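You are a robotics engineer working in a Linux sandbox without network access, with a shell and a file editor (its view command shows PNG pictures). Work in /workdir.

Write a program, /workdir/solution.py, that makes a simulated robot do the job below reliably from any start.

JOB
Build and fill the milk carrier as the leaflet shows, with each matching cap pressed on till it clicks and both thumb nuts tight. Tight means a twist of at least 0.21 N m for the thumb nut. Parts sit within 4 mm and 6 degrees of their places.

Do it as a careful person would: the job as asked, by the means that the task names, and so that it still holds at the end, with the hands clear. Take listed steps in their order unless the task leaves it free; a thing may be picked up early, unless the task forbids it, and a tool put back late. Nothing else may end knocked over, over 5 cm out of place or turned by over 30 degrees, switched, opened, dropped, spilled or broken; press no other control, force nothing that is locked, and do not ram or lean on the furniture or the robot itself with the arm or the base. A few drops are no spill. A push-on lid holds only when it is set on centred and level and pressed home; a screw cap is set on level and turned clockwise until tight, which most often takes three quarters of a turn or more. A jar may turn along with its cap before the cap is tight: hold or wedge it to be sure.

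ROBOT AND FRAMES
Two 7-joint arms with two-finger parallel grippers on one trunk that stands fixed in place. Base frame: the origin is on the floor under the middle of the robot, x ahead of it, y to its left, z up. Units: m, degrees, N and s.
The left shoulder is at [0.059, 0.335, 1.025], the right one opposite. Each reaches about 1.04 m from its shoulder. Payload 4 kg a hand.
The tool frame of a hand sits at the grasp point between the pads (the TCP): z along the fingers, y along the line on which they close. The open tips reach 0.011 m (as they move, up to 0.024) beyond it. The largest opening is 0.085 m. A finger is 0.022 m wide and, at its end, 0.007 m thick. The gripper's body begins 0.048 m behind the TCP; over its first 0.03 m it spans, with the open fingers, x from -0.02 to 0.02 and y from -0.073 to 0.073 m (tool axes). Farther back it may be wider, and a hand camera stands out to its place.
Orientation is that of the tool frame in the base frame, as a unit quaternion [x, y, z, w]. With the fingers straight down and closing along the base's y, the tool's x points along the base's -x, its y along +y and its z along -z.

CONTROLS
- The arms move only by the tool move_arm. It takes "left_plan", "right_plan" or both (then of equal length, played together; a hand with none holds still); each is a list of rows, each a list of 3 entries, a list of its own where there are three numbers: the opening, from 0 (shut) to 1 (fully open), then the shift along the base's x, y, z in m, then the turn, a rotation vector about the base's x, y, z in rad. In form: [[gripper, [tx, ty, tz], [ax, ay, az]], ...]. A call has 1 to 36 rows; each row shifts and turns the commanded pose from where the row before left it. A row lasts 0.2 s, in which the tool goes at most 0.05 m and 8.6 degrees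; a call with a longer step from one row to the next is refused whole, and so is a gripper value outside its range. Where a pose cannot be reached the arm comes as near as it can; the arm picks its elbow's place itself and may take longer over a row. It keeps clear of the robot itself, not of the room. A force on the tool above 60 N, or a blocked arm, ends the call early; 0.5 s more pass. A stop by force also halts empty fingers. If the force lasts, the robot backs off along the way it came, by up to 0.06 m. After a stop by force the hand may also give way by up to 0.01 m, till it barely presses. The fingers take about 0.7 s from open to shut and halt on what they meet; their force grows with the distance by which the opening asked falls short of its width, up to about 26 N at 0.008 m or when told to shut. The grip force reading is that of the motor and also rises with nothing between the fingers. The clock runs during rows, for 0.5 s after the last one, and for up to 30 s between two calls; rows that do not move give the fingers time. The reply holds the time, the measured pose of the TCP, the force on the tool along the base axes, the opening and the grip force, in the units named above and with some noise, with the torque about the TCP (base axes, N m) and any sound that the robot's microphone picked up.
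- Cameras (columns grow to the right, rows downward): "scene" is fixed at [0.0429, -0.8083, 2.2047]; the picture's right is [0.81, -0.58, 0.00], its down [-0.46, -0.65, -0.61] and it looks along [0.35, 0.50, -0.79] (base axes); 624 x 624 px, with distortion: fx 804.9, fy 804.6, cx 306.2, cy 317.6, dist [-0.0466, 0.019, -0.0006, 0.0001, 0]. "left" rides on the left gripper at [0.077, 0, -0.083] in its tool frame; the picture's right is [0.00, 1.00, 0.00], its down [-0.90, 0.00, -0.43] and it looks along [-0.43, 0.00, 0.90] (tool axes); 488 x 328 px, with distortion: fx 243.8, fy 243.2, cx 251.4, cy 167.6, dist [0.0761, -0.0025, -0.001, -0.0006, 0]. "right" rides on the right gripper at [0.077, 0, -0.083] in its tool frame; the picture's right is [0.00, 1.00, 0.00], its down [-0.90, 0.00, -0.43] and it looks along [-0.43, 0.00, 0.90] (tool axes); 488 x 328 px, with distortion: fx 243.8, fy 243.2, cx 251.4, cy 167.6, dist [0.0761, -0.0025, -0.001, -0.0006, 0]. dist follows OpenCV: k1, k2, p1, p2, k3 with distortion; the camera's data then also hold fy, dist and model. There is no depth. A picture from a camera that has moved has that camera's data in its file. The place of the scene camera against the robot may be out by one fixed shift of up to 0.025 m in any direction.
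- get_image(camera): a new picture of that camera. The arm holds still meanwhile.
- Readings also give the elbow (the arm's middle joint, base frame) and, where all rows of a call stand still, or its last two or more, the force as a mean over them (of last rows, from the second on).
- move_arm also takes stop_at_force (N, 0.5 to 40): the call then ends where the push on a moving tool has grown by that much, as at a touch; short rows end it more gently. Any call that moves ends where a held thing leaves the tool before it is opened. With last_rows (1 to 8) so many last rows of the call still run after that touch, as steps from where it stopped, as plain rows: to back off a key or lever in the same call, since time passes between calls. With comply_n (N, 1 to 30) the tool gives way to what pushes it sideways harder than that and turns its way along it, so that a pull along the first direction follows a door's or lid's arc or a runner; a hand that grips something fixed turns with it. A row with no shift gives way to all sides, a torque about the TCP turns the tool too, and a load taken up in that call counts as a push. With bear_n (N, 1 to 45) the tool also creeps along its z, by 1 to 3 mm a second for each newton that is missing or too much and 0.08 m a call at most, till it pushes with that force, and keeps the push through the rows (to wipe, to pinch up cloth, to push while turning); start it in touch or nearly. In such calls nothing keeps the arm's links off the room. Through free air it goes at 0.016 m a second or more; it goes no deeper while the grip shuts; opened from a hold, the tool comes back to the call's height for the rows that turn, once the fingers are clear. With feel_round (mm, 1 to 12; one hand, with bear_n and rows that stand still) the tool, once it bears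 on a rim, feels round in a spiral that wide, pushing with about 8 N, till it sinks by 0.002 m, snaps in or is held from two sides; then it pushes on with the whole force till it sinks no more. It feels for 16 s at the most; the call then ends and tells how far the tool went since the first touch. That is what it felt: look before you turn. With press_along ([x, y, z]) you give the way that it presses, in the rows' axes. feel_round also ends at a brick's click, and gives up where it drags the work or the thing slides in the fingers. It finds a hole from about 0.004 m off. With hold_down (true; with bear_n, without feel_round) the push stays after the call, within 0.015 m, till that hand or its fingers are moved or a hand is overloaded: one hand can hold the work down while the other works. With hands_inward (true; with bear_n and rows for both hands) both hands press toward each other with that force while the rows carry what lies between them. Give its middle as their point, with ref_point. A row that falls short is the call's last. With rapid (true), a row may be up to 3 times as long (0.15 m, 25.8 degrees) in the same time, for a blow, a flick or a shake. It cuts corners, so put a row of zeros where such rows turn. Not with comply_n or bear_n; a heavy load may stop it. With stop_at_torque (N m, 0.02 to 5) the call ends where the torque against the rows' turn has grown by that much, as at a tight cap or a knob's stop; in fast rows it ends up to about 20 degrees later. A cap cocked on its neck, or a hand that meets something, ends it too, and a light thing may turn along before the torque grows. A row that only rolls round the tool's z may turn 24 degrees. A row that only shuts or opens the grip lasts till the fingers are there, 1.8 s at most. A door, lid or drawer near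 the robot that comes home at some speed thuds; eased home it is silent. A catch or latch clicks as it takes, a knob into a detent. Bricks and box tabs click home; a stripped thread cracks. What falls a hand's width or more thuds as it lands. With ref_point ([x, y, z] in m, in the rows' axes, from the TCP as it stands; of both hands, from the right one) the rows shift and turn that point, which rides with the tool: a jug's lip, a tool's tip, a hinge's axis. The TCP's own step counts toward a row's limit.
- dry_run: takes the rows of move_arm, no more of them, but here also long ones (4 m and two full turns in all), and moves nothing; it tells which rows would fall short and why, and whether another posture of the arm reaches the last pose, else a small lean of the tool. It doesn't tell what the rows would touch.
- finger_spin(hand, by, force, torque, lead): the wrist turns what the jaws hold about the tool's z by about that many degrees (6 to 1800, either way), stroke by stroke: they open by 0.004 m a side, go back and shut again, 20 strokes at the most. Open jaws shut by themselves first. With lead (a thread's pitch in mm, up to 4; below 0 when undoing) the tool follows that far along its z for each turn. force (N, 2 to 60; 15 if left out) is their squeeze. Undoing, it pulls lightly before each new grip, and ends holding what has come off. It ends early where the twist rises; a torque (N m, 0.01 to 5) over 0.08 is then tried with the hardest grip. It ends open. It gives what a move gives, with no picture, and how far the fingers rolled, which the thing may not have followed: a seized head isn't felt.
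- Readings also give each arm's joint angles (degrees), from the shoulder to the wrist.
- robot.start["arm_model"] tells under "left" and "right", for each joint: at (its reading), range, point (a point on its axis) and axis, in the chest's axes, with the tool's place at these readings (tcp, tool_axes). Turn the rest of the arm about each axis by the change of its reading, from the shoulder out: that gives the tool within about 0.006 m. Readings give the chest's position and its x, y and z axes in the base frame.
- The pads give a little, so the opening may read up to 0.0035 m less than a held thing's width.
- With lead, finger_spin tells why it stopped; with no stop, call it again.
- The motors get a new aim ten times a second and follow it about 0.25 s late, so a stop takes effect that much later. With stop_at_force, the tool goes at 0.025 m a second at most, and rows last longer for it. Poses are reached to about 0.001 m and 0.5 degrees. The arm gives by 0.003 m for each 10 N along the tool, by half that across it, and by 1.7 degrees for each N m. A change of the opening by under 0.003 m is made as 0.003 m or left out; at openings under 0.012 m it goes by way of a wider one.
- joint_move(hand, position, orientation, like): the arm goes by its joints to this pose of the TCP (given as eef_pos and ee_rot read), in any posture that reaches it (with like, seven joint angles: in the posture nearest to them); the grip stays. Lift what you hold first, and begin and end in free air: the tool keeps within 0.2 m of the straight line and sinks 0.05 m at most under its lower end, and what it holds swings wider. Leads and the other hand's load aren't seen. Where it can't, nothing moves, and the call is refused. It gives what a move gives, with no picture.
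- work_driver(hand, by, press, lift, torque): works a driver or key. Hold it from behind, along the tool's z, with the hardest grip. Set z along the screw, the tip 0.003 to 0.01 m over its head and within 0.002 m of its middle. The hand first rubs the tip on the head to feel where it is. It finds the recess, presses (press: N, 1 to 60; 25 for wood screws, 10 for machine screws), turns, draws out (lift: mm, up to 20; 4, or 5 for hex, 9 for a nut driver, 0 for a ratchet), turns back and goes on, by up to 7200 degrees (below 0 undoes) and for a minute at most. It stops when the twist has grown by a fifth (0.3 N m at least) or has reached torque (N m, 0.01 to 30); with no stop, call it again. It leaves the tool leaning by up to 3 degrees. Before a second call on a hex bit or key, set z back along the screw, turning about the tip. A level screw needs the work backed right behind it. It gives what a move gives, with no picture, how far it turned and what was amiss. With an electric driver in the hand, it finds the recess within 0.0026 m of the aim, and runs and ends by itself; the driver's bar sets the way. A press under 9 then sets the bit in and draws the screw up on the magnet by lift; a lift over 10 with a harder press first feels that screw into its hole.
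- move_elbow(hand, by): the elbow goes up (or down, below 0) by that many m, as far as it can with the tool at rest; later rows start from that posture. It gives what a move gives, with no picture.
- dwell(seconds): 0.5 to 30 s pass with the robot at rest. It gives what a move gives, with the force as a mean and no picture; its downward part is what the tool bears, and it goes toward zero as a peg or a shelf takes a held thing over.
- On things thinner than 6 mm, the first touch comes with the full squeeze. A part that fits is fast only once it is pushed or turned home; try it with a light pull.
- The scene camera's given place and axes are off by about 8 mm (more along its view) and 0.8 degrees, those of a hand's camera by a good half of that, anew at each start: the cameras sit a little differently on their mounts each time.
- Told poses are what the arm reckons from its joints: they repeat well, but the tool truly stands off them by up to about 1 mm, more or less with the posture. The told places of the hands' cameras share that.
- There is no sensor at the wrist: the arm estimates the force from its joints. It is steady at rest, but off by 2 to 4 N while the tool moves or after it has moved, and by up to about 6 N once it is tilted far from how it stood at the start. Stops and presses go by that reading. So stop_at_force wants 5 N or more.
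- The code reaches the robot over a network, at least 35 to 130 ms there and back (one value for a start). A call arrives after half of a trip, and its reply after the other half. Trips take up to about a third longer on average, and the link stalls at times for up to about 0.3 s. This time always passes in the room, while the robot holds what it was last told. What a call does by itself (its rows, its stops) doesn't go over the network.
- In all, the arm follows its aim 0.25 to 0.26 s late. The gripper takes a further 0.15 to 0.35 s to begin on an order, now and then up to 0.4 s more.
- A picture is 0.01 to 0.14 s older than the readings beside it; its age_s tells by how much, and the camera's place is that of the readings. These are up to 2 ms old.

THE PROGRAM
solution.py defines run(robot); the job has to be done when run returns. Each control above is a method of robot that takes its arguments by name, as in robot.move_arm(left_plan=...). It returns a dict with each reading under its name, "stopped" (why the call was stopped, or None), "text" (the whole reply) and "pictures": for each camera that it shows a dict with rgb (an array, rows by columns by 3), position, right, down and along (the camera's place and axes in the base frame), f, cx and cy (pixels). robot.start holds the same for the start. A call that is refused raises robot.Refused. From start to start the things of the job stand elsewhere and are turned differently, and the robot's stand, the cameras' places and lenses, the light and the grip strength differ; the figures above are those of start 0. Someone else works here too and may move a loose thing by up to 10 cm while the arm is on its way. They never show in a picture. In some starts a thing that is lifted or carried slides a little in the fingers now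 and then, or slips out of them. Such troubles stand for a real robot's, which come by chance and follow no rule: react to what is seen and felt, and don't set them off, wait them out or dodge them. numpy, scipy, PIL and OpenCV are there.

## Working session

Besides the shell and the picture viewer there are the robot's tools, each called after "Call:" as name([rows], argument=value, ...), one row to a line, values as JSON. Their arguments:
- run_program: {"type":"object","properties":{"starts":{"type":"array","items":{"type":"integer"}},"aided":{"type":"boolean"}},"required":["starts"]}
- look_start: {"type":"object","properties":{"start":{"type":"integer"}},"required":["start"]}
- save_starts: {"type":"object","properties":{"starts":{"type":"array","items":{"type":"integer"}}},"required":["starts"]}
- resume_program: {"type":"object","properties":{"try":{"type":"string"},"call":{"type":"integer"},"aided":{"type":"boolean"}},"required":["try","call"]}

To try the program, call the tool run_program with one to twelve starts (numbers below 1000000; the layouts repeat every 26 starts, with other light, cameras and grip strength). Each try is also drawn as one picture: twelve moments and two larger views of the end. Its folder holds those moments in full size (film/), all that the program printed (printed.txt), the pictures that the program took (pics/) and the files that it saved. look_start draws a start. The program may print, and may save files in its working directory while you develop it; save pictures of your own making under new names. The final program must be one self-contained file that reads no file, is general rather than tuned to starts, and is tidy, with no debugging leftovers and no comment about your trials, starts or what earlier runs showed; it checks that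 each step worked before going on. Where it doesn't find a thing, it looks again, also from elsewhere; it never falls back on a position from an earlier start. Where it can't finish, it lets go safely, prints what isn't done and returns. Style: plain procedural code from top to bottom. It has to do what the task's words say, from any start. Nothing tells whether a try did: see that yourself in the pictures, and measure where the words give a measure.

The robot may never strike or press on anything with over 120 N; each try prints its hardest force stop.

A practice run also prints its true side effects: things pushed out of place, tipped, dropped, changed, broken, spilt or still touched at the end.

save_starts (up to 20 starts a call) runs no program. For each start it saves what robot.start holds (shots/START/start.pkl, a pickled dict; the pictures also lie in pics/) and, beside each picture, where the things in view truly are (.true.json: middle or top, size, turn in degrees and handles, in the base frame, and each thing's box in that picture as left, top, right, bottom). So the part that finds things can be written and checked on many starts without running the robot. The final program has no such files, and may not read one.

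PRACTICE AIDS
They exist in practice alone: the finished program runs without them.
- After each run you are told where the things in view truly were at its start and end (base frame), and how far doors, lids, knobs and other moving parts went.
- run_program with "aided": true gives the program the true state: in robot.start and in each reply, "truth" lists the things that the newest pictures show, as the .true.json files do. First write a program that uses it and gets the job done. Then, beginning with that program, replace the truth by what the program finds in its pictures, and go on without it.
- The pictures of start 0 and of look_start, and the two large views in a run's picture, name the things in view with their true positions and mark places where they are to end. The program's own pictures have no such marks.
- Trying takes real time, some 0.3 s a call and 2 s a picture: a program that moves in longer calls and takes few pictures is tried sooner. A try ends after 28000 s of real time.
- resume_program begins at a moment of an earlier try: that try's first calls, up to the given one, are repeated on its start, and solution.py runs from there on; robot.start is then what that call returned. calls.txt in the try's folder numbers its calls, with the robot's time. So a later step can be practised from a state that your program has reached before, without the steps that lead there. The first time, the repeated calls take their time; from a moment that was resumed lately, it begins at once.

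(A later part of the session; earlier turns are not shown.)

```bash
cd /workdir; cat src/d_plan.py
```

```text
# ---------------------------------------------------------------- planning

# A way to hold a thing: its width between the pads, the room left on each side of it, the height of the finger tips on it,
# the places along it, the hand's leans and its turns against the thing, and how far it is lifted straight up.
Hold = namedtuple("Hold", "width spare height places leans turns lift", defaults=((0,), range(-40, 46, 5), (0,), 0.012))
HOLDS = {"end board": [Hold(0.01, 0.005, 0.133, (-0.034, -0.029, 0.029, 0.034), range(-30, 31, 3), (0, 180), 0.024)],
         "long divider": [Hold(0.012, 0.004, 0.037, (-0.045, -0.012, -0.006, 0, 0.006, 0.012, 0.045), range(-30, 31, 3), lift=0.022)],
         "side board": [Hold(0.008, 0.004, 0.04, np.arange(-0.04, 0.041, 0.01), lift=0.022)],
         "short divider": [Hold(0.006, 0.003, 0.03, (-0.03, -0.024, 0.024, 0.03), lift=0.022)],
         "block": [Hold(0.026, 0.006, 0.074), Hold(0.053, 0.005, 0.078, turns=(90,))],
         "bottle": [Hold(0.033, 0.007, 0.121)],
         "cap": [Hold(0.04, 0.007, 0.002)],
         "nut": [Hold(0.028, 0.007, 0.002)],
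         "bar": [Hold(0.017, 0.004, 0.002, np.arange(-0.06, 0.061, 0.02))],
         "floor": [Hold(0.006, 0.01, ROD_TOP - 0.022, turns=(0, 30, -30))]}
CRUISE, HOVER, RAKE = TABLE + 0.16, 0.04, 0.07


def boxes_but(*names):
    return boxes_of([name for name in THINGS if name not in names])


def obstacles(side):
    """The boxes of the things that a hand doesn't hold, and of the other hand."""
    idle = HANDS[other(side)]
    return np.concatenate([boxes_but(HANDS[side]["holds"]), frame_of(idle["aim"]) @ hand_boxes(idle["opening"])])


def outline_of(side):
    """The boxes of a hand and of what it holds, in its tool frame."""
    hand = HANDS[side]
    if not hand["holds"]:
        return hand_boxes(hand["opening"])
    return np.concatenate([hand_boxes(hand["hold"].width), hand["grip"] @ model_of(hand["holds"])["boxes"]])


def room(poses, outline, fixed, far=0.03):
    poses = np.atleast_2d(poses)
    return np.concatenate([[]] + [gaps(frames_of(poses[first:first + 200])[:, None] @ outline, fixed, far) for first in range(0, len(poses), 200)])


def lowest(poses, outline):
    boxes = frames_of(poses)[:, None] @ outline
    return (boxes[..., 2, 3] - np.abs(boxes[..., 2, :3]).sum(-1)).min(1)


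def within_reach(side, pose):
    """The pose, leaned and shifted sideways as little as it takes to bring it well within reach."""
    steps = np.diag([0.01, 0.01, 0, 0, 2 * DEG, 2 * DEG])
    for _ in range(60):
        trials = pose + np.vstack([np.zeros(6), steps, -steps])
        best = np.argmax(np.minimum(limits(side, trials) - 0.012, 0).sum(0))
        if best == 0:
            break
        pose = trials[best]
    return pose


def strain(side, path, outline, fixed):
    """By how much a path leaves the arm's reach or comes nearer to things than its ends make it."""
    poses = np.vstack([path[0], between(path, 0.012, 4 * DEG)])
    free, inside = room(poses, outline, fixed, 0.02), reach(side, poses)
    gone = np.concatenate([[0], np.cumsum(np.linalg.norm(np.diff(poses, axis=0) * [1, 1, 1, 0.05, 0.05, 0.05], axis=1))])
    needed = np.minimum(np.minimum(free[0] + 0.04 * gone, free[-1] + 0.04 * (gone[-1] - gone)), 0.02) - 0.002
    return np.maximum(needed - free, 0) + np.maximum(min(inside[0], inside[-1], 0) - 0.001 - inside, 0)


def route(side, goal):
    """Poses that lead a hand to the goal: up above the loose things, across and down again."""
    start, outline, fixed = HANDS[side]["aim"], outline_of(side), obstacles(side)
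    corners = np.array([start, (start + goal) / 2, goal])
    if np.linalg.norm((goal - start)[:2]) < 0.04 or lowest(corners, outline).min() > CRUISE:
        if not strain(side, [start, goal], outline, fixed).any():
            return [goal]
    best, least = None, np.inf
    for height in CRUISE + np.array([0, 0.045, 0.075, 0.11, 0.15]):
        via = corners
        for _ in range(2):
            via = np.array([within_reach(side, pose + UP * max(0, height - low)) for pose, low in zip(via, lowest(via, outline))])
        cost = strain(side, [start, *via, goal], outline, fixed).sum()
        if cost < least:
            best, least = via, cost
        if cost == 0:
            break
    dice = np.random.default_rng(1)
    for _ in range(400):
        if least == 0:
            break
        via = best + dice.normal(size=(3, 6)) * [0.02, 0.02, 0.02, 0.15, 0.06, 0.06] * dice.choice([0, 0, 0.3, 1, 2.5], (3, 1))
        cost = strain(side, [start, *via, goal], outline, fixed).sum() + np.maximum(CRUISE - 0.005 - lowest(via[1], outline)[0], 0)
        if cost < least:
            best, least = via, cost
    if strain(side, [start, *best, goal], outline, fixed).max() > 0.004:
        raise Trouble("no clear way for the " + side + " hand")
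    return [*best, goal]


def tips_at(where, lean, opening):
    """The tool frame with the finger tips at this frame's origin, pointing down and leaning toward its x."""
    return where @ frame(tilt=(0, -lean)) @ np.diag([1.0, -1, -1, 1]) @ frame(z=-tip_of(opening))


def grips_of(hold, leans=None):
    """Tool frames in the thing's own frame, and how awkward each is."""
    frames, costs = [], []
    for turn, place, lean in itertools.product(hold.turns, hold.places, np.array(hold.leans if leans is None else leans) * DEG):
        tips = hold.height + (0.011 if hold.height < 0.01 else 0.004) * abs(np.sin(lean))
        frames.append(tips_at(frame(place, 0, tips, turn * DEG), lean, hold.width))
        costs.append(0.006 * abs(lean - 5 * DEG) + 0.04 * abs(place) + 0.003 * (turn == 90))
    return np.array(frames), np.array(costs)


def turns_of(of_kind):
    """The turns about the upright after which a thing looks the same."""
    step = KINDS[of_kind]["symmetry"] or 15 * DEG
    return np.array([frame(yaw=yaw) for yaw in np.arange(0, 2 * np.pi - 0.01, step)])


def backed(where, distance):
    """Tool frames drawn back along their fingers."""
    return where @ frame(z=-distance)


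def rate(side, hold, paths, release, fixed):
    """How well a hand can follow each path of tool frames with the thing, and open and draw back at its frame number `release`."""
    width, spare = hold[:2]
    shape = paths.shape[:-3]
    paths = paths.reshape(-1, *paths.shape[-3:])
    frames = np.concatenate([paths, paths[:, [release]], backed(paths[:, [release]], 0.02), backed(paths[:, [release]], HOVER)], 1)
    poses = poses_of(side, frames).reshape(len(paths), -1, 6)
    inside = reach(side, poses.reshape(-1, 6)).reshape(len(paths), -1).min(1) - (np.ptp(poses[..., 3], axis=1) > np.pi)
    merit, good = np.full(len(paths), -np.inf), np.flatnonzero(inside > 0)
    if len(good):
        free = np.minimum(room(poses[good, :-3].reshape(-1, 6), hand_boxes(width), fixed, 0.01).reshape(len(good), -1).min(1),
                          room(poses[good, -3:].reshape(-1, 6), hand_boxes(width + 2 * spare), fixed, 0.01).reshape(len(good), -1).min(1))
        roll = np.abs(poses[good, 0, 3] - azimuth(side, poses[good, 0]))
        merit[good] = np.where(free > 0.0015, np.minimum(free, 0.007) + 0.25 * np.minimum(inside[good], 0.02) - 0.0006 * roll, -np.inf)
    return merit.reshape(shape)


def plan(of_kind, where, ways, fixed, leans=None):
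    """The best hand and grip to take a thing and lead it along one of the ways (lists of its frames); None if there is none."""
    same, best = turns_of(of_kind), None
    ways = np.concatenate([np.array(way) @ same[:, None] for way in ways])
    for side, hold in itertools.product(STATE["sides"], HOLDS[of_kind]):
        grips, costs = grips_of(hold, leans)
        starts = np.array([where, frame(z=hold.lift) @ where]) @ same[:, None]
        taking = rate(side, hold, starts @ grips[:, None, None], 0, fixed)
        useful = np.flatnonzero(np.isfinite(taking.max(1)))
        if len(useful):
            giving = rate(side, hold, ways @ grips[useful, None, None], -1, fixed)
            merit = taking[useful].max(1) + giving.max(1) - costs[useful]
            i = np.argmax(merit)
            if merit[i] > (best["merit"] if best else -np.inf):
                turn = same[np.argmax(taking[useful[i]])]
                best = {"merit": merit[i], "side": side, "hold": hold, "grip": turn @ grips[useful[i]],
                        "way": ways[np.argmax(giving[i])] @ np.linalg.inv(turn)}
    return best


def plan_seating(of_kind, where, seats, floor, fixed):
    """A plan that brings a part to one of the seats. A nut needs an upright hand, to be turned."""
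    ways = [floor @ np.array(way) for seat in seats for way in ways_to(of_kind, seat)]
    return plan(of_kind, where, ways, fixed, (0,) if of_kind == "nut" else None)


def ways_to(of_kind, seat):
    """The ways by which a part goes to its seat, as frames on the carrier's floor."""
    if of_kind == "end board":
        return [[seat @ frame(0, 0.02, 0.055), seat @ frame(z=0.028), seat]]
    if of_kind in ("long divider", "side board"):
        inward = frame(-0.45 * seat[0, 3], 0, 0.1)
        return [[inward @ seat @ frame(yaw=yaw), seat @ frame(z=0.094), seat] for yaw in (-28 * DEG, 28 * DEG)]
    return [[seat @ frame(z={"cap": 0.055, "bar": 0.05, "nut": 0.028}.get(of_kind, 0.094)), seat]]


BOTTLE_SEATS = [(x, y, "red" if x * y > 0 else "green") for x in (0.0355, -0.0355) for y in (0.0505, -0.0505)]
SEATS = {"end board": [frame(0, -0.091), frame(0, 0.091, yaw=np.pi)],
         "long divider": [frame(yaw=90 * DEG)],
         "side board": [frame(x, yaw=90 * DEG) for x in (0.069, -0.069)],
         "short divider": [frame(0, y) for y in (-0.018, 0.018)],
         "block": [frame(x) for x in (0.0355, -0.0355)],
         "bottle": [frame(x, y) for x, y, _ in BOTTLE_SEATS],
         "cap": [frame(x, y, 0.128) for x, y, _ in BOTTLE_SEATS],
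         "bar": [frame(z=0.16, yaw=90 * DEG)],
         "nut": [frame(0, y, 0.1815) for y in (-ROD, ROD)]}
```

```bash
cd /workdir; cat src/e_look.py
```

```text
# ---------------------------------------------------------------- going places and looking

def is_held(side):
    return -0.005 < reading(side, "opening") - HANDS[side]["hold"].width < 0.008 and reading(side, "opening") > 0.002


def check_held(side):
    name = HANDS[side]["holds"]
    if name and not is_held(side):
        HANDS[side]["holds"] = None
        raise Dropped(name, side)


def elbow_room(side):
    return -placed(np.linalg.inv(STATE["wall"]), reading(side, "elbow"))[1]


def mind_elbow(side):
    """Raise an elbow that has swung out toward the wall."""
    shoulder = HANDS[side]["shoulder"]
    sideways = unit(np.cross([0, 0, 1], backed(tool(side), WRIST)[:3, 3] - shoulder))
    if elbow_room(side) < 0.12 and (reading(side, "elbow") - shoulder) @ sideways * (sideways @ STATE["wall"][:3, 1]) > 0.02:
        take_reply(STATE["robot"].move_elbow(hand=side, by=0.1))


def follow(side, corners):
    """Go through the corners, in shorter stretches the nearer the elbow is to the wall. Returns why the arm was stopped, or None."""
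    hand, stopped = HANDS[side], None
    path = between([hand["aim"], *np.repeat(corners, 2, axis=0)], 0.03 if hand["holds"] else 0.045)
    while len(path) and not stopped:
        count = int(np.clip((elbow_room(side) - 0.07) / 0.025, 2, 36))
        stopped, path = play({side: np.vstack([hand["aim"], path[:count]])}), path[count:]
        check_held(side)
        mind_elbow(side)
    return stopped


def go(side, goal, opening=None):
    """Travel to a pose through free air."""
    if opening is not None:
        HANDS[side]["opening"] = opening
    for _ in range(3):
        stopped = follow(side, route(side, goal))
        if not stopped:
            if not HANDS[side]["holds"]:
                HANDS[side]["aim"] = goal + 0.3 * (pose_of(side, tool(side), goal[3]) - goal)
            return
        move(side, within_reach(side, HANDS[side]["aim"] + 0.02 * UP), step=0.01)
    raise Trouble(f"the {side} arm was held up: {stopped}")


def choose_parking(table):
    """Let the arms wait well apart, the left one as near the wall as is safe."""
    spare = -placed(np.linalg.inv(table), HANDS["left"]["shoulder"])[1] - 0.21
    HANDS["left"]["heading"] = yaw_of(table) + np.clip(spare / 0.38, -12 * DEG, 20 * DEG)
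    HANDS["right"]["heading"] = yaw_of(table) - 20 * DEG


def park(side):
    if np.abs(HANDS[side]["aim"] - parking(side)).max() > 0.02:
        go(side, parking(side))


def travel(side, goal, opening=None):
    park(other(side))
    go(side, goal, opening)


def viewpoint(side, target, distance, heading, roll, lean, needed):
    """The pose nearest to the wanted one from which a hand's camera looks at the target, and how far off it is."""
    options = np.array(list(itertools.product(np.arange(0, 0.2, 0.025), np.array([0, -30, 30, -60, 60]) * DEG,
                                              np.array([0, -45, 45, -90, 90]) * DEG, np.arange(-30, 41, 5) * DEG)))
    frames = np.tile(np.eye(4), (len(options), 1, 1))
    frames[:, :3, :3] = Rotation.from_euler("ZYZ", [heading, -lean, roll] + options[:, [1, 3, 2]] * [1, -1, 1]).as_matrix() @ DOWN
    eyes = target - (distance + options[:, :1]) * (frames[:, :3, :3] @ CAMERA_AXES[:, 2])
    frames[:, :3, 3] = eyes - frames[:, :3, :3] @ CAMERA_AT
    poses, costs = poses_of(side, frames), np.abs(options) @ [6, 1, 1, 1.5]
    outline, fixed = outline_of(side), boxes_but(HANDS[side]["holds"])
    good = (reach(side, poses) > 0.004) & (lowest(poses, outline) > STATE["ceiling"])
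    for i in sorted(np.flatnonzero(good), key=costs.__getitem__)[:300]:
        if room(poses[i], outline, fixed)[0] > 0.025 and not (needed and hidden(eyes[i], target[None], boxes_of(needed), 0.004)[0]):
            return poses[i], costs[i]
    return None, np.inf


def watch(target, distance, heading=None, roll=0.0, lean=26 * DEG, sides=None, past=()):
    """A list with a view of the target, past the named things, from the hand that does it best; empty if none can."""
    options = []
    for side in sides or STATE["sides"]:
        pose, cost = viewpoint(side, target, distance, azimuth(side, target) if heading is None else heading, roll, lean, list(past))
        options.append((cost + np.linalg.norm(target - HANDS[side]["shoulder"]), side, pose))
    _, side, pose = min(options, key=lambda option: option[0])
    if pose is None:
        return []
    travel(side, pose, None if HANDS[side]["holds"] else 0.0)
    return [snap(side)]


def by_distance(point, sides=SIDES):
    return sorted(sides, key=lambda side: np.linalg.norm(point[:3] - HANDS[side]["shoulder"]))


def learn_grey(views):
    for side in {view["camera"] for view in views}:
        STATE[side + " grey"] = table_grey([view for view in views if view["camera"] == side])
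    for view in views:
        view.pop("colours", None)


def scene_middle():
    """The frame on the table at which the scene camera is aimed, with x away from the robot."""
    scene = STATE["robot"].start["pictures"]["scene"]
    position, along = np.array(scene["position"]), np.array(scene["along"])
    middle = position + along * (TABLE - position[2]) / along[2]
    return frame(*middle, np.arctan2(middle[1], middle[0]))


def find_floor():
    """Look where the scene camera is aimed, and then around there, for the carrier's floor."""
    ahead, views = scene_middle(), []
    for offset in ((0, 0), (-0.05, -0.15), (-0.05, 0.15), (0.1, 0), (0, -0.3)):
        target = placed(ahead, [*offset, 0])
        views += watch(target, 0.45, sides=by_distance(target)[:1])
        found = search("floor", 1, views[-2:], target, 0.4, span=0.012, least=1.2, step=0.01)
        if found:
            flip = abs(wrapped(yaw_of(found[0]) - yaw_of(ahead))) > np.pi / 2
            add_thing("floor", "floor", found[0] @ frame(yaw=np.pi * flip))
            return views
    raise Trouble("the carrier's floor was not found")


def find_fixed(of_kind, views, middle, radius, **options):
    """Find a large thing, with more views of where it should be if these don't show it."""
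    for distance, roll in ((0.45, 0), (0.5, 40 * DEG), (0.5, -40 * DEG), (None, None)):
        found = search(of_kind, 1, views, middle, radius, span=0.012, least=0.85, **options)
        if found:
            return add_thing(of_kind, of_kind, found[0])
        views += watch(middle, distance, roll=roll) if distance else []
    raise Trouble(f"the {of_kind} was not found")


def find_loose(views):
    """Add the loose things that are still missing and that the views show. Returns whether all are known."""
    middle = placed(THINGS["table"]["at"], [0.25, -0.55, 0])
    for of_kind, count in LOOSE.items():
        missing = [name for name in (f"{of_kind} {k + 1}" for k in range(count)) if name not in THINGS]
        for name, where in zip(missing, search(of_kind, len(missing), views, middle, 0.62, least=1.35) if missing else []):
            add_thing(name, of_kind, where)
            if of_kind in ("bottle", "cap"):
                paint = THINGS[name]["paint"] = paint_of(name, views)
                if not paint or sum(THINGS[each]["paint"] == paint for each in named(of_kind)) > 2:
                    del THINGS[name]
    return sum(thing["kind"] in LOOSE for thing in THINGS.values()) == sum(LOOSE.values())


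def complete(views):
    """Look over the table from more sides until all the loose things are known."""
    for roll in (50 * DEG, -50 * DEG, None):
        if find_loose(views):
            return
        for x, y in itertools.product((0.12, 0.35), (-0.12, -0.4, -0.7, -0.95)) if roll else ():
            views += watch(placed(THINGS["table"]["at"], [x, y, 0]), 0.4, roll=roll)
    raise Trouble("some of the parts were not found")


def survey():
    """Find the floor, the rack and the furniture, and learn how the hands' cameras sit. Until it is seen, the wall is taken to be near."""
    THINGS.clear()
    STATE.update(ceiling=TABLE + 0.25, sides=SIDES, wall=frame(*HANDS["left"]["shoulder"], yaw_of(scene_middle())) @ frame(y=0.15))
    for side in SIDES:
        move(side, np.array([*HANDS[side]["aim"][:2], 1.1, *HANDS[side]["aim"][3:]]), parking(side), opening=0.0)
    views = find_floor()
    middle = THINGS["floor"]["at"][:3, 3]
    STATE["sides"] = [side for side in SIDES if np.linalg.norm(middle - HANDS[side]["shoulder"]) < 0.92] or by_distance(middle)[:1]
    for side, (roll, lean) in itertools.product(STATE["sides"], ((-80, 15), (0, 26), (80, 15))):
        views += watch(middle, 0.36, roll=roll * DEG, lean=lean * DEG, sides=[side])
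    views = [view for view in views if view["camera"] in STATE["sides"]]
    learn_grey(views)
    calibrate(views)
    find_fixed("rack", views, middle, 0.45, step=0.008)
    for name, of_kind, y, z in RACK:
        add_thing(name, of_kind, THINGS["rack"]["at"] @ frame(0, y, z), "rack")
    away = THINGS["rack"]["at"][:3, 3] - middle
    ahead = frame(*middle[:2], TABLE, np.arctan2(-away[0], away[1]))
    for y in (0.12, 0.36):
        views += watch(placed(ahead, [-0.1, y, 0]), 0.45, yaw_of(ahead))
    find_fixed("table", views, placed(ahead, [-0.22, 0.58, 0]), 0.25, step=0.012, yaws=yaw_of(ahead) + np.arange(-24, 25, 1.5) * DEG)
    table = STATE["wall"] = THINGS["table"]["at"]
    choose_parking(table)
    for x, y, lean in ((0.14, -0.12, 26), (0.3, -0.15, 35), (0.3, -0.5, 35), (0.1, -0.6, 26), (0.3, -0.85, 35), (0.1, -0.9, 26)):
        views += watch(placed(table, [x, y, 0]), 0.45, yaw_of(table), lean=lean * DEG)
    learn_grey(views)
    find_fixed("leaflet", views, placed(ahead, [0.22, 0, 0]), 0.25, step=0.008, yaws=yaw_of(table) + np.arange(-30, 31, 2) * DEG)
    align("rack", views, 0.003)
    STATE.update(ceiling=CRUISE, survey=views)
    complete(views)


def has_left(name, views):
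    """Whether the views show neither a loose thing's colour nor its edges at its place."""
    model, where = model_of(name), THINGS[name]["at"]
    hits, shown = probe(views, [cover_map(view, movables([name])) for view in views], model["probes"][model["probes"][:, 3] == model["probes"][0, 3]],
                        np.array([[*where[:3, 3], yaw_of(where)]]), not model["symmetry"])
    return np.mean(shown > 0) > 0.75 and hits.sum() < 0.3 * shown.sum() and not locate(name, views, (0.004,))


def search_colours(name, views, radius):
    """Look for a loose thing on the table around its last place. Returns whether it was found."""
    thing = THINGS.pop(name)
    for where in search(thing["kind"], 2, views, thing["at"][:3, 3], radius, least=1.35):
        THINGS[name] = dict(thing, at=where)
        if "paint" not in thing or paint_of(name, views) == thing["paint"]:
            return True
    THINGS[name] = thing
    return False


def find_again(name):
    """Look for a thing that isn't where it was: near there first, then farther off."""
    middle, views = np.array([*THINGS[name]["at"][:2, 3], TABLE]), []
    if THINGS[name]["kind"] in LOOSE:
        for roll, radius in ((0, 0.15), (60, 0.15), (-60, 0.3), (0, 0.6)):
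            views += watch(middle, 0.25 + 0.4 * radius, roll=roll * DEG)
            if search_colours(name, views, radius):
                return
    else:
        for rolls, radius, turn in (((0,), 0.03, 15), ((60, -60), 0.12, 35)):
            views = [view for roll in rolls for view in watch(middle, 0.42, roll=roll * DEG)]
            if search_edges(name, views, radius, turn * DEG, [model_of(name)["height"]]):
                return
    raise Trouble(f"the {THINGS[name]['kind']} was not found again")


def find_settled(name, views):
    """Find where a thing has come to rest: on whatever lay below it, or else on the table nearby."""
    where, lowest_height = THINGS[name]["at"], model_of(name)["height"]
    THINGS[name]["on"] = None
    middle = np.array([*where[:2, 3], (where[2, 3] + TABLE) / 2 + np.ptp(model_of(name)["edges"][:, 2]) / 2])
    views = views + [view for roll in (55, -55) for view in watch(middle, 0.28, roll=roll * DEG)]
    found = search_edges(name, views, 0.02, 12 * DEG, np.arange(lowest_height, where[2, 3] + 0.01, 0.002))
    if not found or THINGS[name]["at"][2, 3] < lowest_height + 0.003:
        THINGS[name]["at"] = frame(*THINGS[name]["at"][:2, 3], lowest_height, yaw_of(THINGS[name]["at"]))
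    if not found:
        find_again(name)


def loose_things():
    held = [hand["holds"] for hand in HANDS.values()]
    return [name for name, thing in THINGS.items() if thing["kind"] in LOOSE and not thing["on"] and name not in held]


def refresh(views):
    """Find the loose things again that the views show to have left their places. Returns whether there were any."""
    before = {name: THINGS[name]["at"] for name in loose_things()}
    gone = [name for name in before if has_left(name, views)]
    for name in gone:
        find_again(name)
    return any(np.linalg.norm((THINGS[name]["at"] - before[name])[:3, 3]) > 0.005 for name in gone)


def locate(name, views, spans=(0.003, 0.012)):
    """Take a thing's exact place from the views. Returns whether they show it there."""
    before = THINGS[name]["at"]
    for span in spans:
        if align(name, views, span)[0] > 0.5:
            return True
        set_frame(name, before)
    return False
```

```bash
cd /workdir; cat src/f_handle.py
```

```text
# ---------------------------------------------------------------- taking and putting down

def apart(first, second):
    """The distance and the angle between two frames."""
    step = np.linalg.inv(first) @ second
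    return np.linalg.norm(step[:3, 3]), np.linalg.norm(cv2.Rodrigues(step[:3, :3])[0])


def aim_at(side, where):
    """The pose for a tool frame near the hand's present one."""
    return pose_of(side, where, HANDS[side]["aim"][3])


def close_in(name, side, grip):
    """Bring the open hand over the thing, looking on the way. Returns whether the thing is still where it was."""
    width, spare = HANDS[side]["hold"][:2]
    before = THINGS[name]["at"]
    hover = pose_of(side, backed(before @ grip, HOVER))
    rise = CRUISE + 0.01 - lowest(hover, hand_boxes(width))[0]
    if rise > 0.02:
        travel(side, within_reach(side, hover + rise * UP), width + 2 * spare)
        if refresh([snap(side)]):
            return False
    travel(side, hover, width + 2 * spare)
    views = [snap(side)]
    if not locate(THINGS[name]["on"] or name, views):
        find_again(THINGS[name]["on"] or name)
        return False
    shift, turn = apart(before, THINGS[name]["at"])
    return shift < 0.006 and turn < 6 * DEG and not refresh(views)


def between_pads(side, name, planned):
    """A thing's frame in the tool frame, once the pads have centred and squared it."""
    grip = np.linalg.inv(tool(side)) @ THINGS[name]["at"]
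    square = np.eye(4)
    square[:3, :3] = cv2.Rodrigues(np.cross(grip[:3, :3] @ planned[:3, 1], [0, 1, 0]))[0]
    grip = square @ grip
    return frame(y=-placed(grip, planned[:3, 3])[1]) @ grip


def let_go(side):
    """Open the fingers a little and draw the hand back along them."""
    width, spare = HANDS[side]["hold"][:2]
    HANDS[side]["holds"] = None
    move(side, opening=max(width + 2 * spare, 0.0125), rest=2)
    move(side, aim_at(side, backed(frame_of(HANDS[side]["aim"]), HOVER)), step=0.01, rest=1)


def take(name, chosen):
    """Pick a thing up as planned. Returns whether it is in the hand."""
    side, grip = chosen["side"], chosen["grip"]
    HANDS[side]["hold"] = chosen["hold"]
    if not close_in(name, side, grip):
        return False
    at = THINGS[name]["at"] @ grip
    stopped = move(side, aim_at(side, backed(at, 0.8 * HOVER)), aim_at(side, at), step=0.005, rest=1, stop_at_force=8)
    if not stopped:
        move(side, opening=0.0, rest=2)
    if stopped or not is_held(side):
        let_go(side)
        return False
    HANDS[side].update(holds=name, grip=between_pads(side, name, grip), source=THINGS[name]["at"])
    THINGS[name]["on"] = None
    move(side, HANDS[side]["aim"] + chosen["hold"].lift * UP, step=0.005, stop_at_force=20)
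    check_held(side)
    return True


def holding_at(side, where):
    """The pose that brings the held thing to this frame."""
    return pose_of(side, where @ np.linalg.inv(HANDS[side]["grip"]))


def look_at_load(side, view):
    """Take from the view whether the held thing has slid along the fingers or turned between the pads.

    Of the flat boards and the bar the camera sees only the top, which doesn't tell; they right themselves as they go in.
    """
    name, hand = HANDS[side]["holds"], HANDS[side]
    seen = None if THINGS[name]["kind"] in PLAIN else trace(dict(view, rim=-30), name, 0.001)
    if not seen:
        return
    lever = max(0.03, 0.6 * np.linalg.norm(hand["grip"][:3, 3]))
    slips = np.array(list(itertools.product(np.arange(-20, 35) * 0.0005, np.arange(-0.25, 0.25, 0.0005 / lever), np.arange(-2, 3) * 0.0005)))
    steps = np.tile(np.eye(4), (len(slips), 1, 1))
    steps[:, :3, :3] = Rotation.from_rotvec(slips[:, 1:2] * [0, 1, 0]).as_matrix()
    steps[:, :3, 3] = slips[:, [2, 1, 0]] * [1, 0, 1] + [0, 0, 0.012] - 0.012 * steps[:, :3, 2]
    points = placed(hand["grip"], seen["points"])
    moves = np.array([shifts(seen, view["tool"] @ step @ hand["grip"]) for step in (frame(z=0.002), frame(tilt=(0, 0.002 / lever)))])
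    weights = np.minimum(np.abs(moves).max(0) / 2, 1) ** 2
    if THINGS[name]["kind"] == "end board":
        weights *= np.abs(seen["normal"][:, 1]) > 0.7
    use = weights > 0.1
    merit = np.concatenate([edge_match(view, view["tool"] @ some, points[use], seen["normal"][use], weights[use]) for some in np.array_split(steps, 20)])
    sizes = np.abs(slips * [1, lever, 1])
    best = np.argmax(merit - np.minimum(sizes[:, :2], 0.003).sum(1) * 30 - sizes @ [3, 3, 30])
    if sizes[best, :2].max() > 0.0017 and merit[best] > merit[sizes[:, :2].max(1) < 0.0006].max() + 0.16:
        hand["grip"] = steps[best] @ hand["grip"]
        THINGS[name]["at"] = view["tool"] @ hand["grip"]


def put_down(side, spot):
    name = HANDS[side]["holds"]
    travel(side, holding_at(side, frame(z=0.035) @ spot))
    look_at_load(side, snap(side))
    move(side, holding_at(side, frame(z=0.008) @ spot), step=0.004, stop_at_force=8)
    move(side, holding_at(side, frame(z=-0.0015) @ spot), step=0.002, stop_at_force=8)
    let_go(side)
    THINGS[name]["at"] = spot
    views = [snap(side)]
    if not locate(name, views):
        find_settled(name, views)


def recover(name, side):
    """Find a thing again that has left the fingers."""
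    let_go(side)
    find_settled(name, [snap(side)])


def finished(floor):
    """The boxes of the carrier with all its boards, standing there."""
    boards = [seat @ KINDS[of_kind]["boxes"] for of_kind, seats in SEATS.items() if of_kind not in LOOSE for seat in seats]
    return floor @ np.concatenate([KINDS["floor"]["boxes"], *boards])


def surroundings(floor):
    """The boxes of the fixed things and of the carrier, once it is built there."""
    return np.concatenate([boxes_of(["table", "leaflet", "rack"]), finished(floor)])


def free_spots(name, keep_clear):
    """Places on the open table for a loose thing, those with room around them and near the arms first."""
    model, table, views = model_of(name), THINGS["table"]["at"], STATE["survey"]
    yaws = np.arange(0, min(model["symmetry"], np.pi) or 0.1, 30 * DEG)
    spots = np.array([table @ frame(x, -y, model["height"] - TABLE, yaw) for x in np.arange(0.04, 0.4, 0.02) for y in np.arange(0.08, 1.1, 0.02) for yaw in yaws])
    distance = np.min([np.linalg.norm(spots[:, :2, 3] - HANDS[side]["shoulder"][:2], axis=1) for side in STATE["sides"]], axis=0)
    spots, distance = spots[distance < 0.82], distance[distance < 0.82]
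    around = np.abs(model["boxes"][0, [0, 1], [0, 1]]).max() if not model["symmetry"] else model["boxes"][0, [0, 1], [0, 1]]
    hits, shown = probe(views, [cover_map(view, []) for view in views], probes((GREY, oblong(*(around + np.full(2, 0.02))), 0)),
                        np.column_stack([spots[:, :2, 3], np.full(len(spots), TABLE), np.arctan2(spots[:, 1, 0], spots[:, 0, 0])]), False)
    inside = np.linalg.inv(table) @ spots @ model["boxes"][0]
    on_table = ((hits > 0.3 * shown).all(1) | (inside[:, 1, 3] > -0.7)) & (inside[:, 0, 3] - np.abs(inside[:, 0, :3]).sum(1) > 0.015)
    spots, distance = spots[on_table], distance[on_table]
    fixed = np.concatenate([boxes_but(name, "table"), boxes_of(["table"])[:1], keep_clear])
    free = np.concatenate([gaps(spots[first:first + 300, None] @ model["boxes"][:4], fixed, 0.07) for first in range(0, len(spots), 300)])
    merit = free - 0.25 * np.maximum(np.abs(distance - 0.56) - 0.1, 0) - 0.02 * np.linalg.norm(spots[:, :2, 3] - THINGS[name]["at"][:2, 3], axis=1)
    return [spots[i] for i in np.argsort(-merit) if free[i] > 0.015]


def plan_aside(name, floor, keep_clear, seats):
    """A plan that moves a loose thing to a spot from which it can go to one of the seats, once the carrier stands at `floor`."""
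    of_kind, where, others = THINGS[name]["kind"], THINGS[name]["at"], boxes_but(name, "floor")
    later = np.concatenate([surroundings(floor), others[gaps(others[:, None], keep_clear) > 0.012]])
    if plan(of_kind, where, [[where]], boxes_but(name)):
        for spot in free_spots(name, np.concatenate([finished(floor), keep_clear]))[:240:2]:
            chosen = plan(of_kind, where, [[frame(z=0.035) @ spot, spot]], boxes_but(name))
            onward = chosen and plan_seating(of_kind, spot, seats or SEATS[of_kind], floor, later)
            if onward and onward["merit"] > 0.01:
                return chosen
    return None


def set_aside(name, floor, keep_clear=NOTHING, seats=None, depth=0):
    """Move a loose thing to a better spot. If its neighbours are in the hand's way, they are moved first."""
    of_kind = THINGS[name]["kind"]
    for _ in range(5):
        where, chosen = THINGS[name]["at"], plan_aside(name, floor, keep_clear, seats)
        try:
            if chosen and take(name, chosen):
                return put_down(chosen["side"], chosen["way"][-1])
        except Dropped as dropped:
            recover(*dropped.args)
        if not chosen:
            near = [each for each in loose_things() if each != name and gaps(boxes_of([name])[None], boxes_of([each]), 0.08)[0] < 0.08]
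            if not near or depth > 1:
                break
            tallest = max(near, key=lambda each: np.ptp(model_of(each)["edges"][:, 2]) - apart(where, THINGS[each]["at"])[0])
            set_aside(tallest, floor, keep_clear, depth=depth + 1)
    raise Trouble(f"the {of_kind} could not be moved to a better place")


# ---------------------------------------------------------------- making room to work

def ease_of_bar(where, later):
    """How well the bar can be taken from there."""
    chosen = plan_seating("bar", where, SEATS["bar"], THINGS["floor"]["at"], later) or plan("bar", where, [[where]], later)
    return chosen["merit"] if chosen else -1.0


def drawings(where, later):
    """Ways to draw the bar along its y, about pivots on its axis: how well it can be taken after each, and its frames."""
    for pivot in (10, 0.25, -0.25, 0.12, -0.12):
        for distance in np.arange(0.01, min(0.2, 0.6 * abs(pivot)), 0.01):
            frames = np.array([where @ frame(pivot, yaw=-part / pivot) @ frame(-pivot) for part in np.linspace(0, distance, 6)])
            if gaps(frames[None, -1:] @ KINDS["bar"]["boxes"], later[later[:, 2, 3] > TABLE])[0] < 0.004:
                break
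            ease = ease_of_bar(frames[-1], later)
            yield ease - 0.02 * distance, frames, RAKE
            if ease > 0.015:
                break


def pushings(where, later):
    """The same for ways to push it along its length, to where it can then be drawn."""
    for distance in (-0.15, -0.1, -0.05, 0.05, 0.1, 0.15):
        frames = np.array([where @ frame(part) for part in np.linspace(0, distance, 6)])
        if gaps(frames[None, 1:] @ KINDS["bar"]["boxes"], later[later[:, 2, 3] > TABLE])[0] > -0.004:
            yield max([-1.0] + [way[0] for way in drawings(frames[-1], later)]) - 0.003 - 0.02 * abs(distance), frames, 0.0


def sliding_path(side, frames, opening, fixed):
    """Poses that lead the bar through the frames, with open fingers behind it or shut ones at its end; None if there is no room."""
    best, most = None, 0.0015
    way = np.array([0, 1] if opening else [np.sign((np.linalg.inv(frames[0]) @ frames[-1])[0, 3]), 0])
    frames = [frames[0] @ frame(*-0.006 * way), *frames, frames[-1] @ frame(*-0.004 * way)]
    for place, first, last in itertools.product((0, -0.02, 0.02) if opening else (-0.133 * way[0],), range(10, 46, 5), range(0, 41, 10)):
        stops = []
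        for where, lean in zip(frames, np.array([first, *np.linspace(first, last, len(frames) - 2), last]) * DEG):
            behind = way[1] * (0.0085 + 0.011 * np.tan(lean) + 0.011 * np.cos(lean))
            stops.append(tips_at(where @ frame(place, -behind, 0.003 + 0.011 * np.sin(lean), -90 * DEG), lean, opening))
        path = poses_of(side, np.array([backed(stops[0], HOVER), *stops, backed(stops[-1], HOVER)]))
        inside = reach(side, path).min()
        if inside > 0.002:
            merit = min(room(path, hand_boxes(opening), fixed, 0.004).min(), inside) - 0.001 * first * DEG - 0.002 * abs(place)
            if merit > most:
                best, most = path, merit
    return best


def choose_slide(name, ways, least):
    """The best of the ways that a hand can follow: the loose things in its way, the bar's frames, the hand, its path and its opening."""
    options = []
    for merit, frames, opening in ways:
        in_way = [each for each in loose_things() if each != name and gaps(boxes_of([each])[None], frames @ KINDS["bar"]["boxes"][0])[0] < 0.012]
        if merit > least:
            options.append((merit - 0.003 * len(in_way), in_way, frames, opening))
    for _, in_way, frames, opening in sorted(options, key=lambda option: -option[0])[:15]:
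        for side in by_distance(frames[-1, :3, 3], STATE["sides"]):
            path = sliding_path(side, frames, opening, boxes_but(name, *in_way))
            if path is not None:
                return in_way, frames, side, path, opening
    return None


def draw_in(name, later):
    """Where the bar lies too far off to be taken, slide it nearer with the finger tips."""
    for _ in range(8):
        if THINGS[name]["at"][:2, 1] @ THINGS[name]["at"][:2, 3] > 0:
            THINGS[name]["at"] = THINGS[name]["at"] @ frame(yaw=np.pi)
        where = THINGS[name]["at"]
        ease = ease_of_bar(where, later)
        slide = ease < 0.01 and (choose_slide(name, drawings(where, later), max(ease, 0) + 0.003)
                                 or ease < 0.004 and choose_slide(name, pushings(where, later), max(ease, -0.003)))
        if not slide:
            return
        in_way, frames, side, path, opening = slide
        if in_way:
            set_aside(in_way[0], THINGS["floor"]["at"], frames @ KINDS["bar"]["boxes"][0])
            continue
        travel(side, path[0], opening)
        views = [snap(side)]
        if locate(name, views) and apart(where, THINGS[name]["at"])[0] < 0.004:
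            move(side, *path[1:-1], step=0.005, turn=3 * DEG, stop_at_force=10)
            move(side, aim_at(side, backed(frame_of(HANDS[side]["aim"]), HOVER)), step=0.01, rest=1)
            THINGS[name]["at"], views = frames[-1], [snap(side)]
        if not locate(name, views):
            find_again(name)


def is_workable(floor):
    """Whether the arms reach every seat of the boards and nuts with the floor standing there."""
    for of_kind in ("end board", "side board", "nut"):
        for seat in SEATS[of_kind]:
            sources = [floor @ seat] if of_kind == "nut" else [THINGS["rack"]["at"] @ frame(0, y, z) for _, k, y, z in RACK if k == of_kind]
            chosen = plan_seating(of_kind, sources[0], [seat], floor, NOTHING)
            if not chosen or chosen["merit"] < 0.014:
                return False
    return True


def working_place():
    """Where the floor is to stand: where it is, or else near the table's front edge, beside the rack."""
    floor, table = THINGS["floor"]["at"], THINGS["table"]["at"]
    if is_workable(floor):
        return floor
    beside = (np.linalg.inv(table) @ THINGS["rack"]["at"])[1, 3] - 0.2
    places = [table @ frame(0.12, beside - shift, 0.016, 4 * DEG) for shift in np.arange(0, 0.12, 0.005)]
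    return next(place for place in places if gaps((place @ KINDS["floor"]["boxes"])[None], boxes_of(["rack"]))[0] > 0.02)


def floor_path(goal, count):
    start = THINGS["floor"]["at"]
    turn = wrapped(yaw_of(goal) - yaw_of(start))
    return np.array([frame(*(start[:3, 3] + t * (goal - start)[:3, 3]), yaw_of(start) + t * turn) for t in np.linspace(0, 1, count)])


def shift_floor(goal):
    """Take the floor by its two rods and carry it to the goal, just above the table."""
    views = watch(THINGS["floor"]["at"][:3, 3], 0.33)
    if not locate("floor", views):
        return find_again("floor")
    if refresh(views):
        return
    grips, costs = grips_of(HOLDS["floor"][0])
    path, holds = floor_path(goal, 28), {}
    for side, y in zip(SIDES, (ROD, -ROD)):
        options, HANDS[side]["hold"] = frame(0, y) @ grips, HOLDS["floor"][0]
        merit = rate(side, HOLDS["floor"][0], path[[0, -1]] @ options[:, None], 0, boxes_but(*members("floor"))) - costs
        if not np.isfinite(merit.max()):
            raise Trouble("the rods of the floor are out of reach")
        holds[side] = options[np.argmax(merit)]
    for side in by_distance(HANDS["left"]["aim"]):
        go(side, pose_of(side, backed(path[0] @ holds[side], HOVER)), 0.026)
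    if locate("floor", [snap(side) for side in SIDES]) and apart(path[0], THINGS["floor"]["at"])[0] < 0.006:
        path = floor_path(goal, 28)
        stopped = [move(side, aim_at(side, path[0] @ holds[side]), step=0.005, stop_at_force=8) for side in SIDES]
        if not any(stopped):
            for side in SIDES:
                HANDS[side]["opening"] = 0.0
            play({side: np.tile(HANDS[side]["aim"], (6, 1)) for side in SIDES})
            if all(is_held(side) for side in SIDES):
                lifted = np.array([frame(z=0.003) @ path[0], *(frame(z=0.006) @ path), frame(z=0.003) @ path[-1], path[-1], path[-1]])
                play({side: np.vstack([HANDS[side]["aim"], poses_of(side, lifted @ holds[side])]) for side in SIDES}, stop_at_force=25)
                left, right = (placed(tool(side) @ np.linalg.inv(holds[side]), [0, y, 0]) for side, y in zip(SIDES, (ROD, -ROD)))
                set_frame("floor", frame(*(left + right)[:2] / 2, TABLE + 0.016, np.arctan2((right - left)[0], (left - right)[1])))
        for side in SIDES:
            let_go(side)
        locate("floor", [snap(side) for side in SIDES])


def make_room():
    """Move the floor to where the arms can work on it, and move the loose things that would be out of their reach."""
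    goal = working_place()
    for _ in range(4):
        if apart(goal, THINGS["floor"]["at"])[0] < 0.008:
            break
        swept = floor_path(goal, 6) @ KINDS["floor"]["boxes"][0]
        for name in loose_things():
            if gaps(boxes_of([name])[None], swept)[0] < 0.012:
                set_aside(name, goal, swept)
        shift_floor(goal)
    floor = THINGS["floor"]["at"]
    later = np.concatenate([surroundings(floor), [floor @ box(-0.055, 0.055, -0.07, 0.07, 0, 0.145)]])
    for name in loose_things():
        of_kind, where = THINGS[name]["kind"], THINGS[name]["at"]
        if of_kind == "bar":
            draw_in(name, later)
        elif not plan(of_kind, where, [[where]], later, np.arange(-30, 31, 5)):
            set_aside(name, floor)
```

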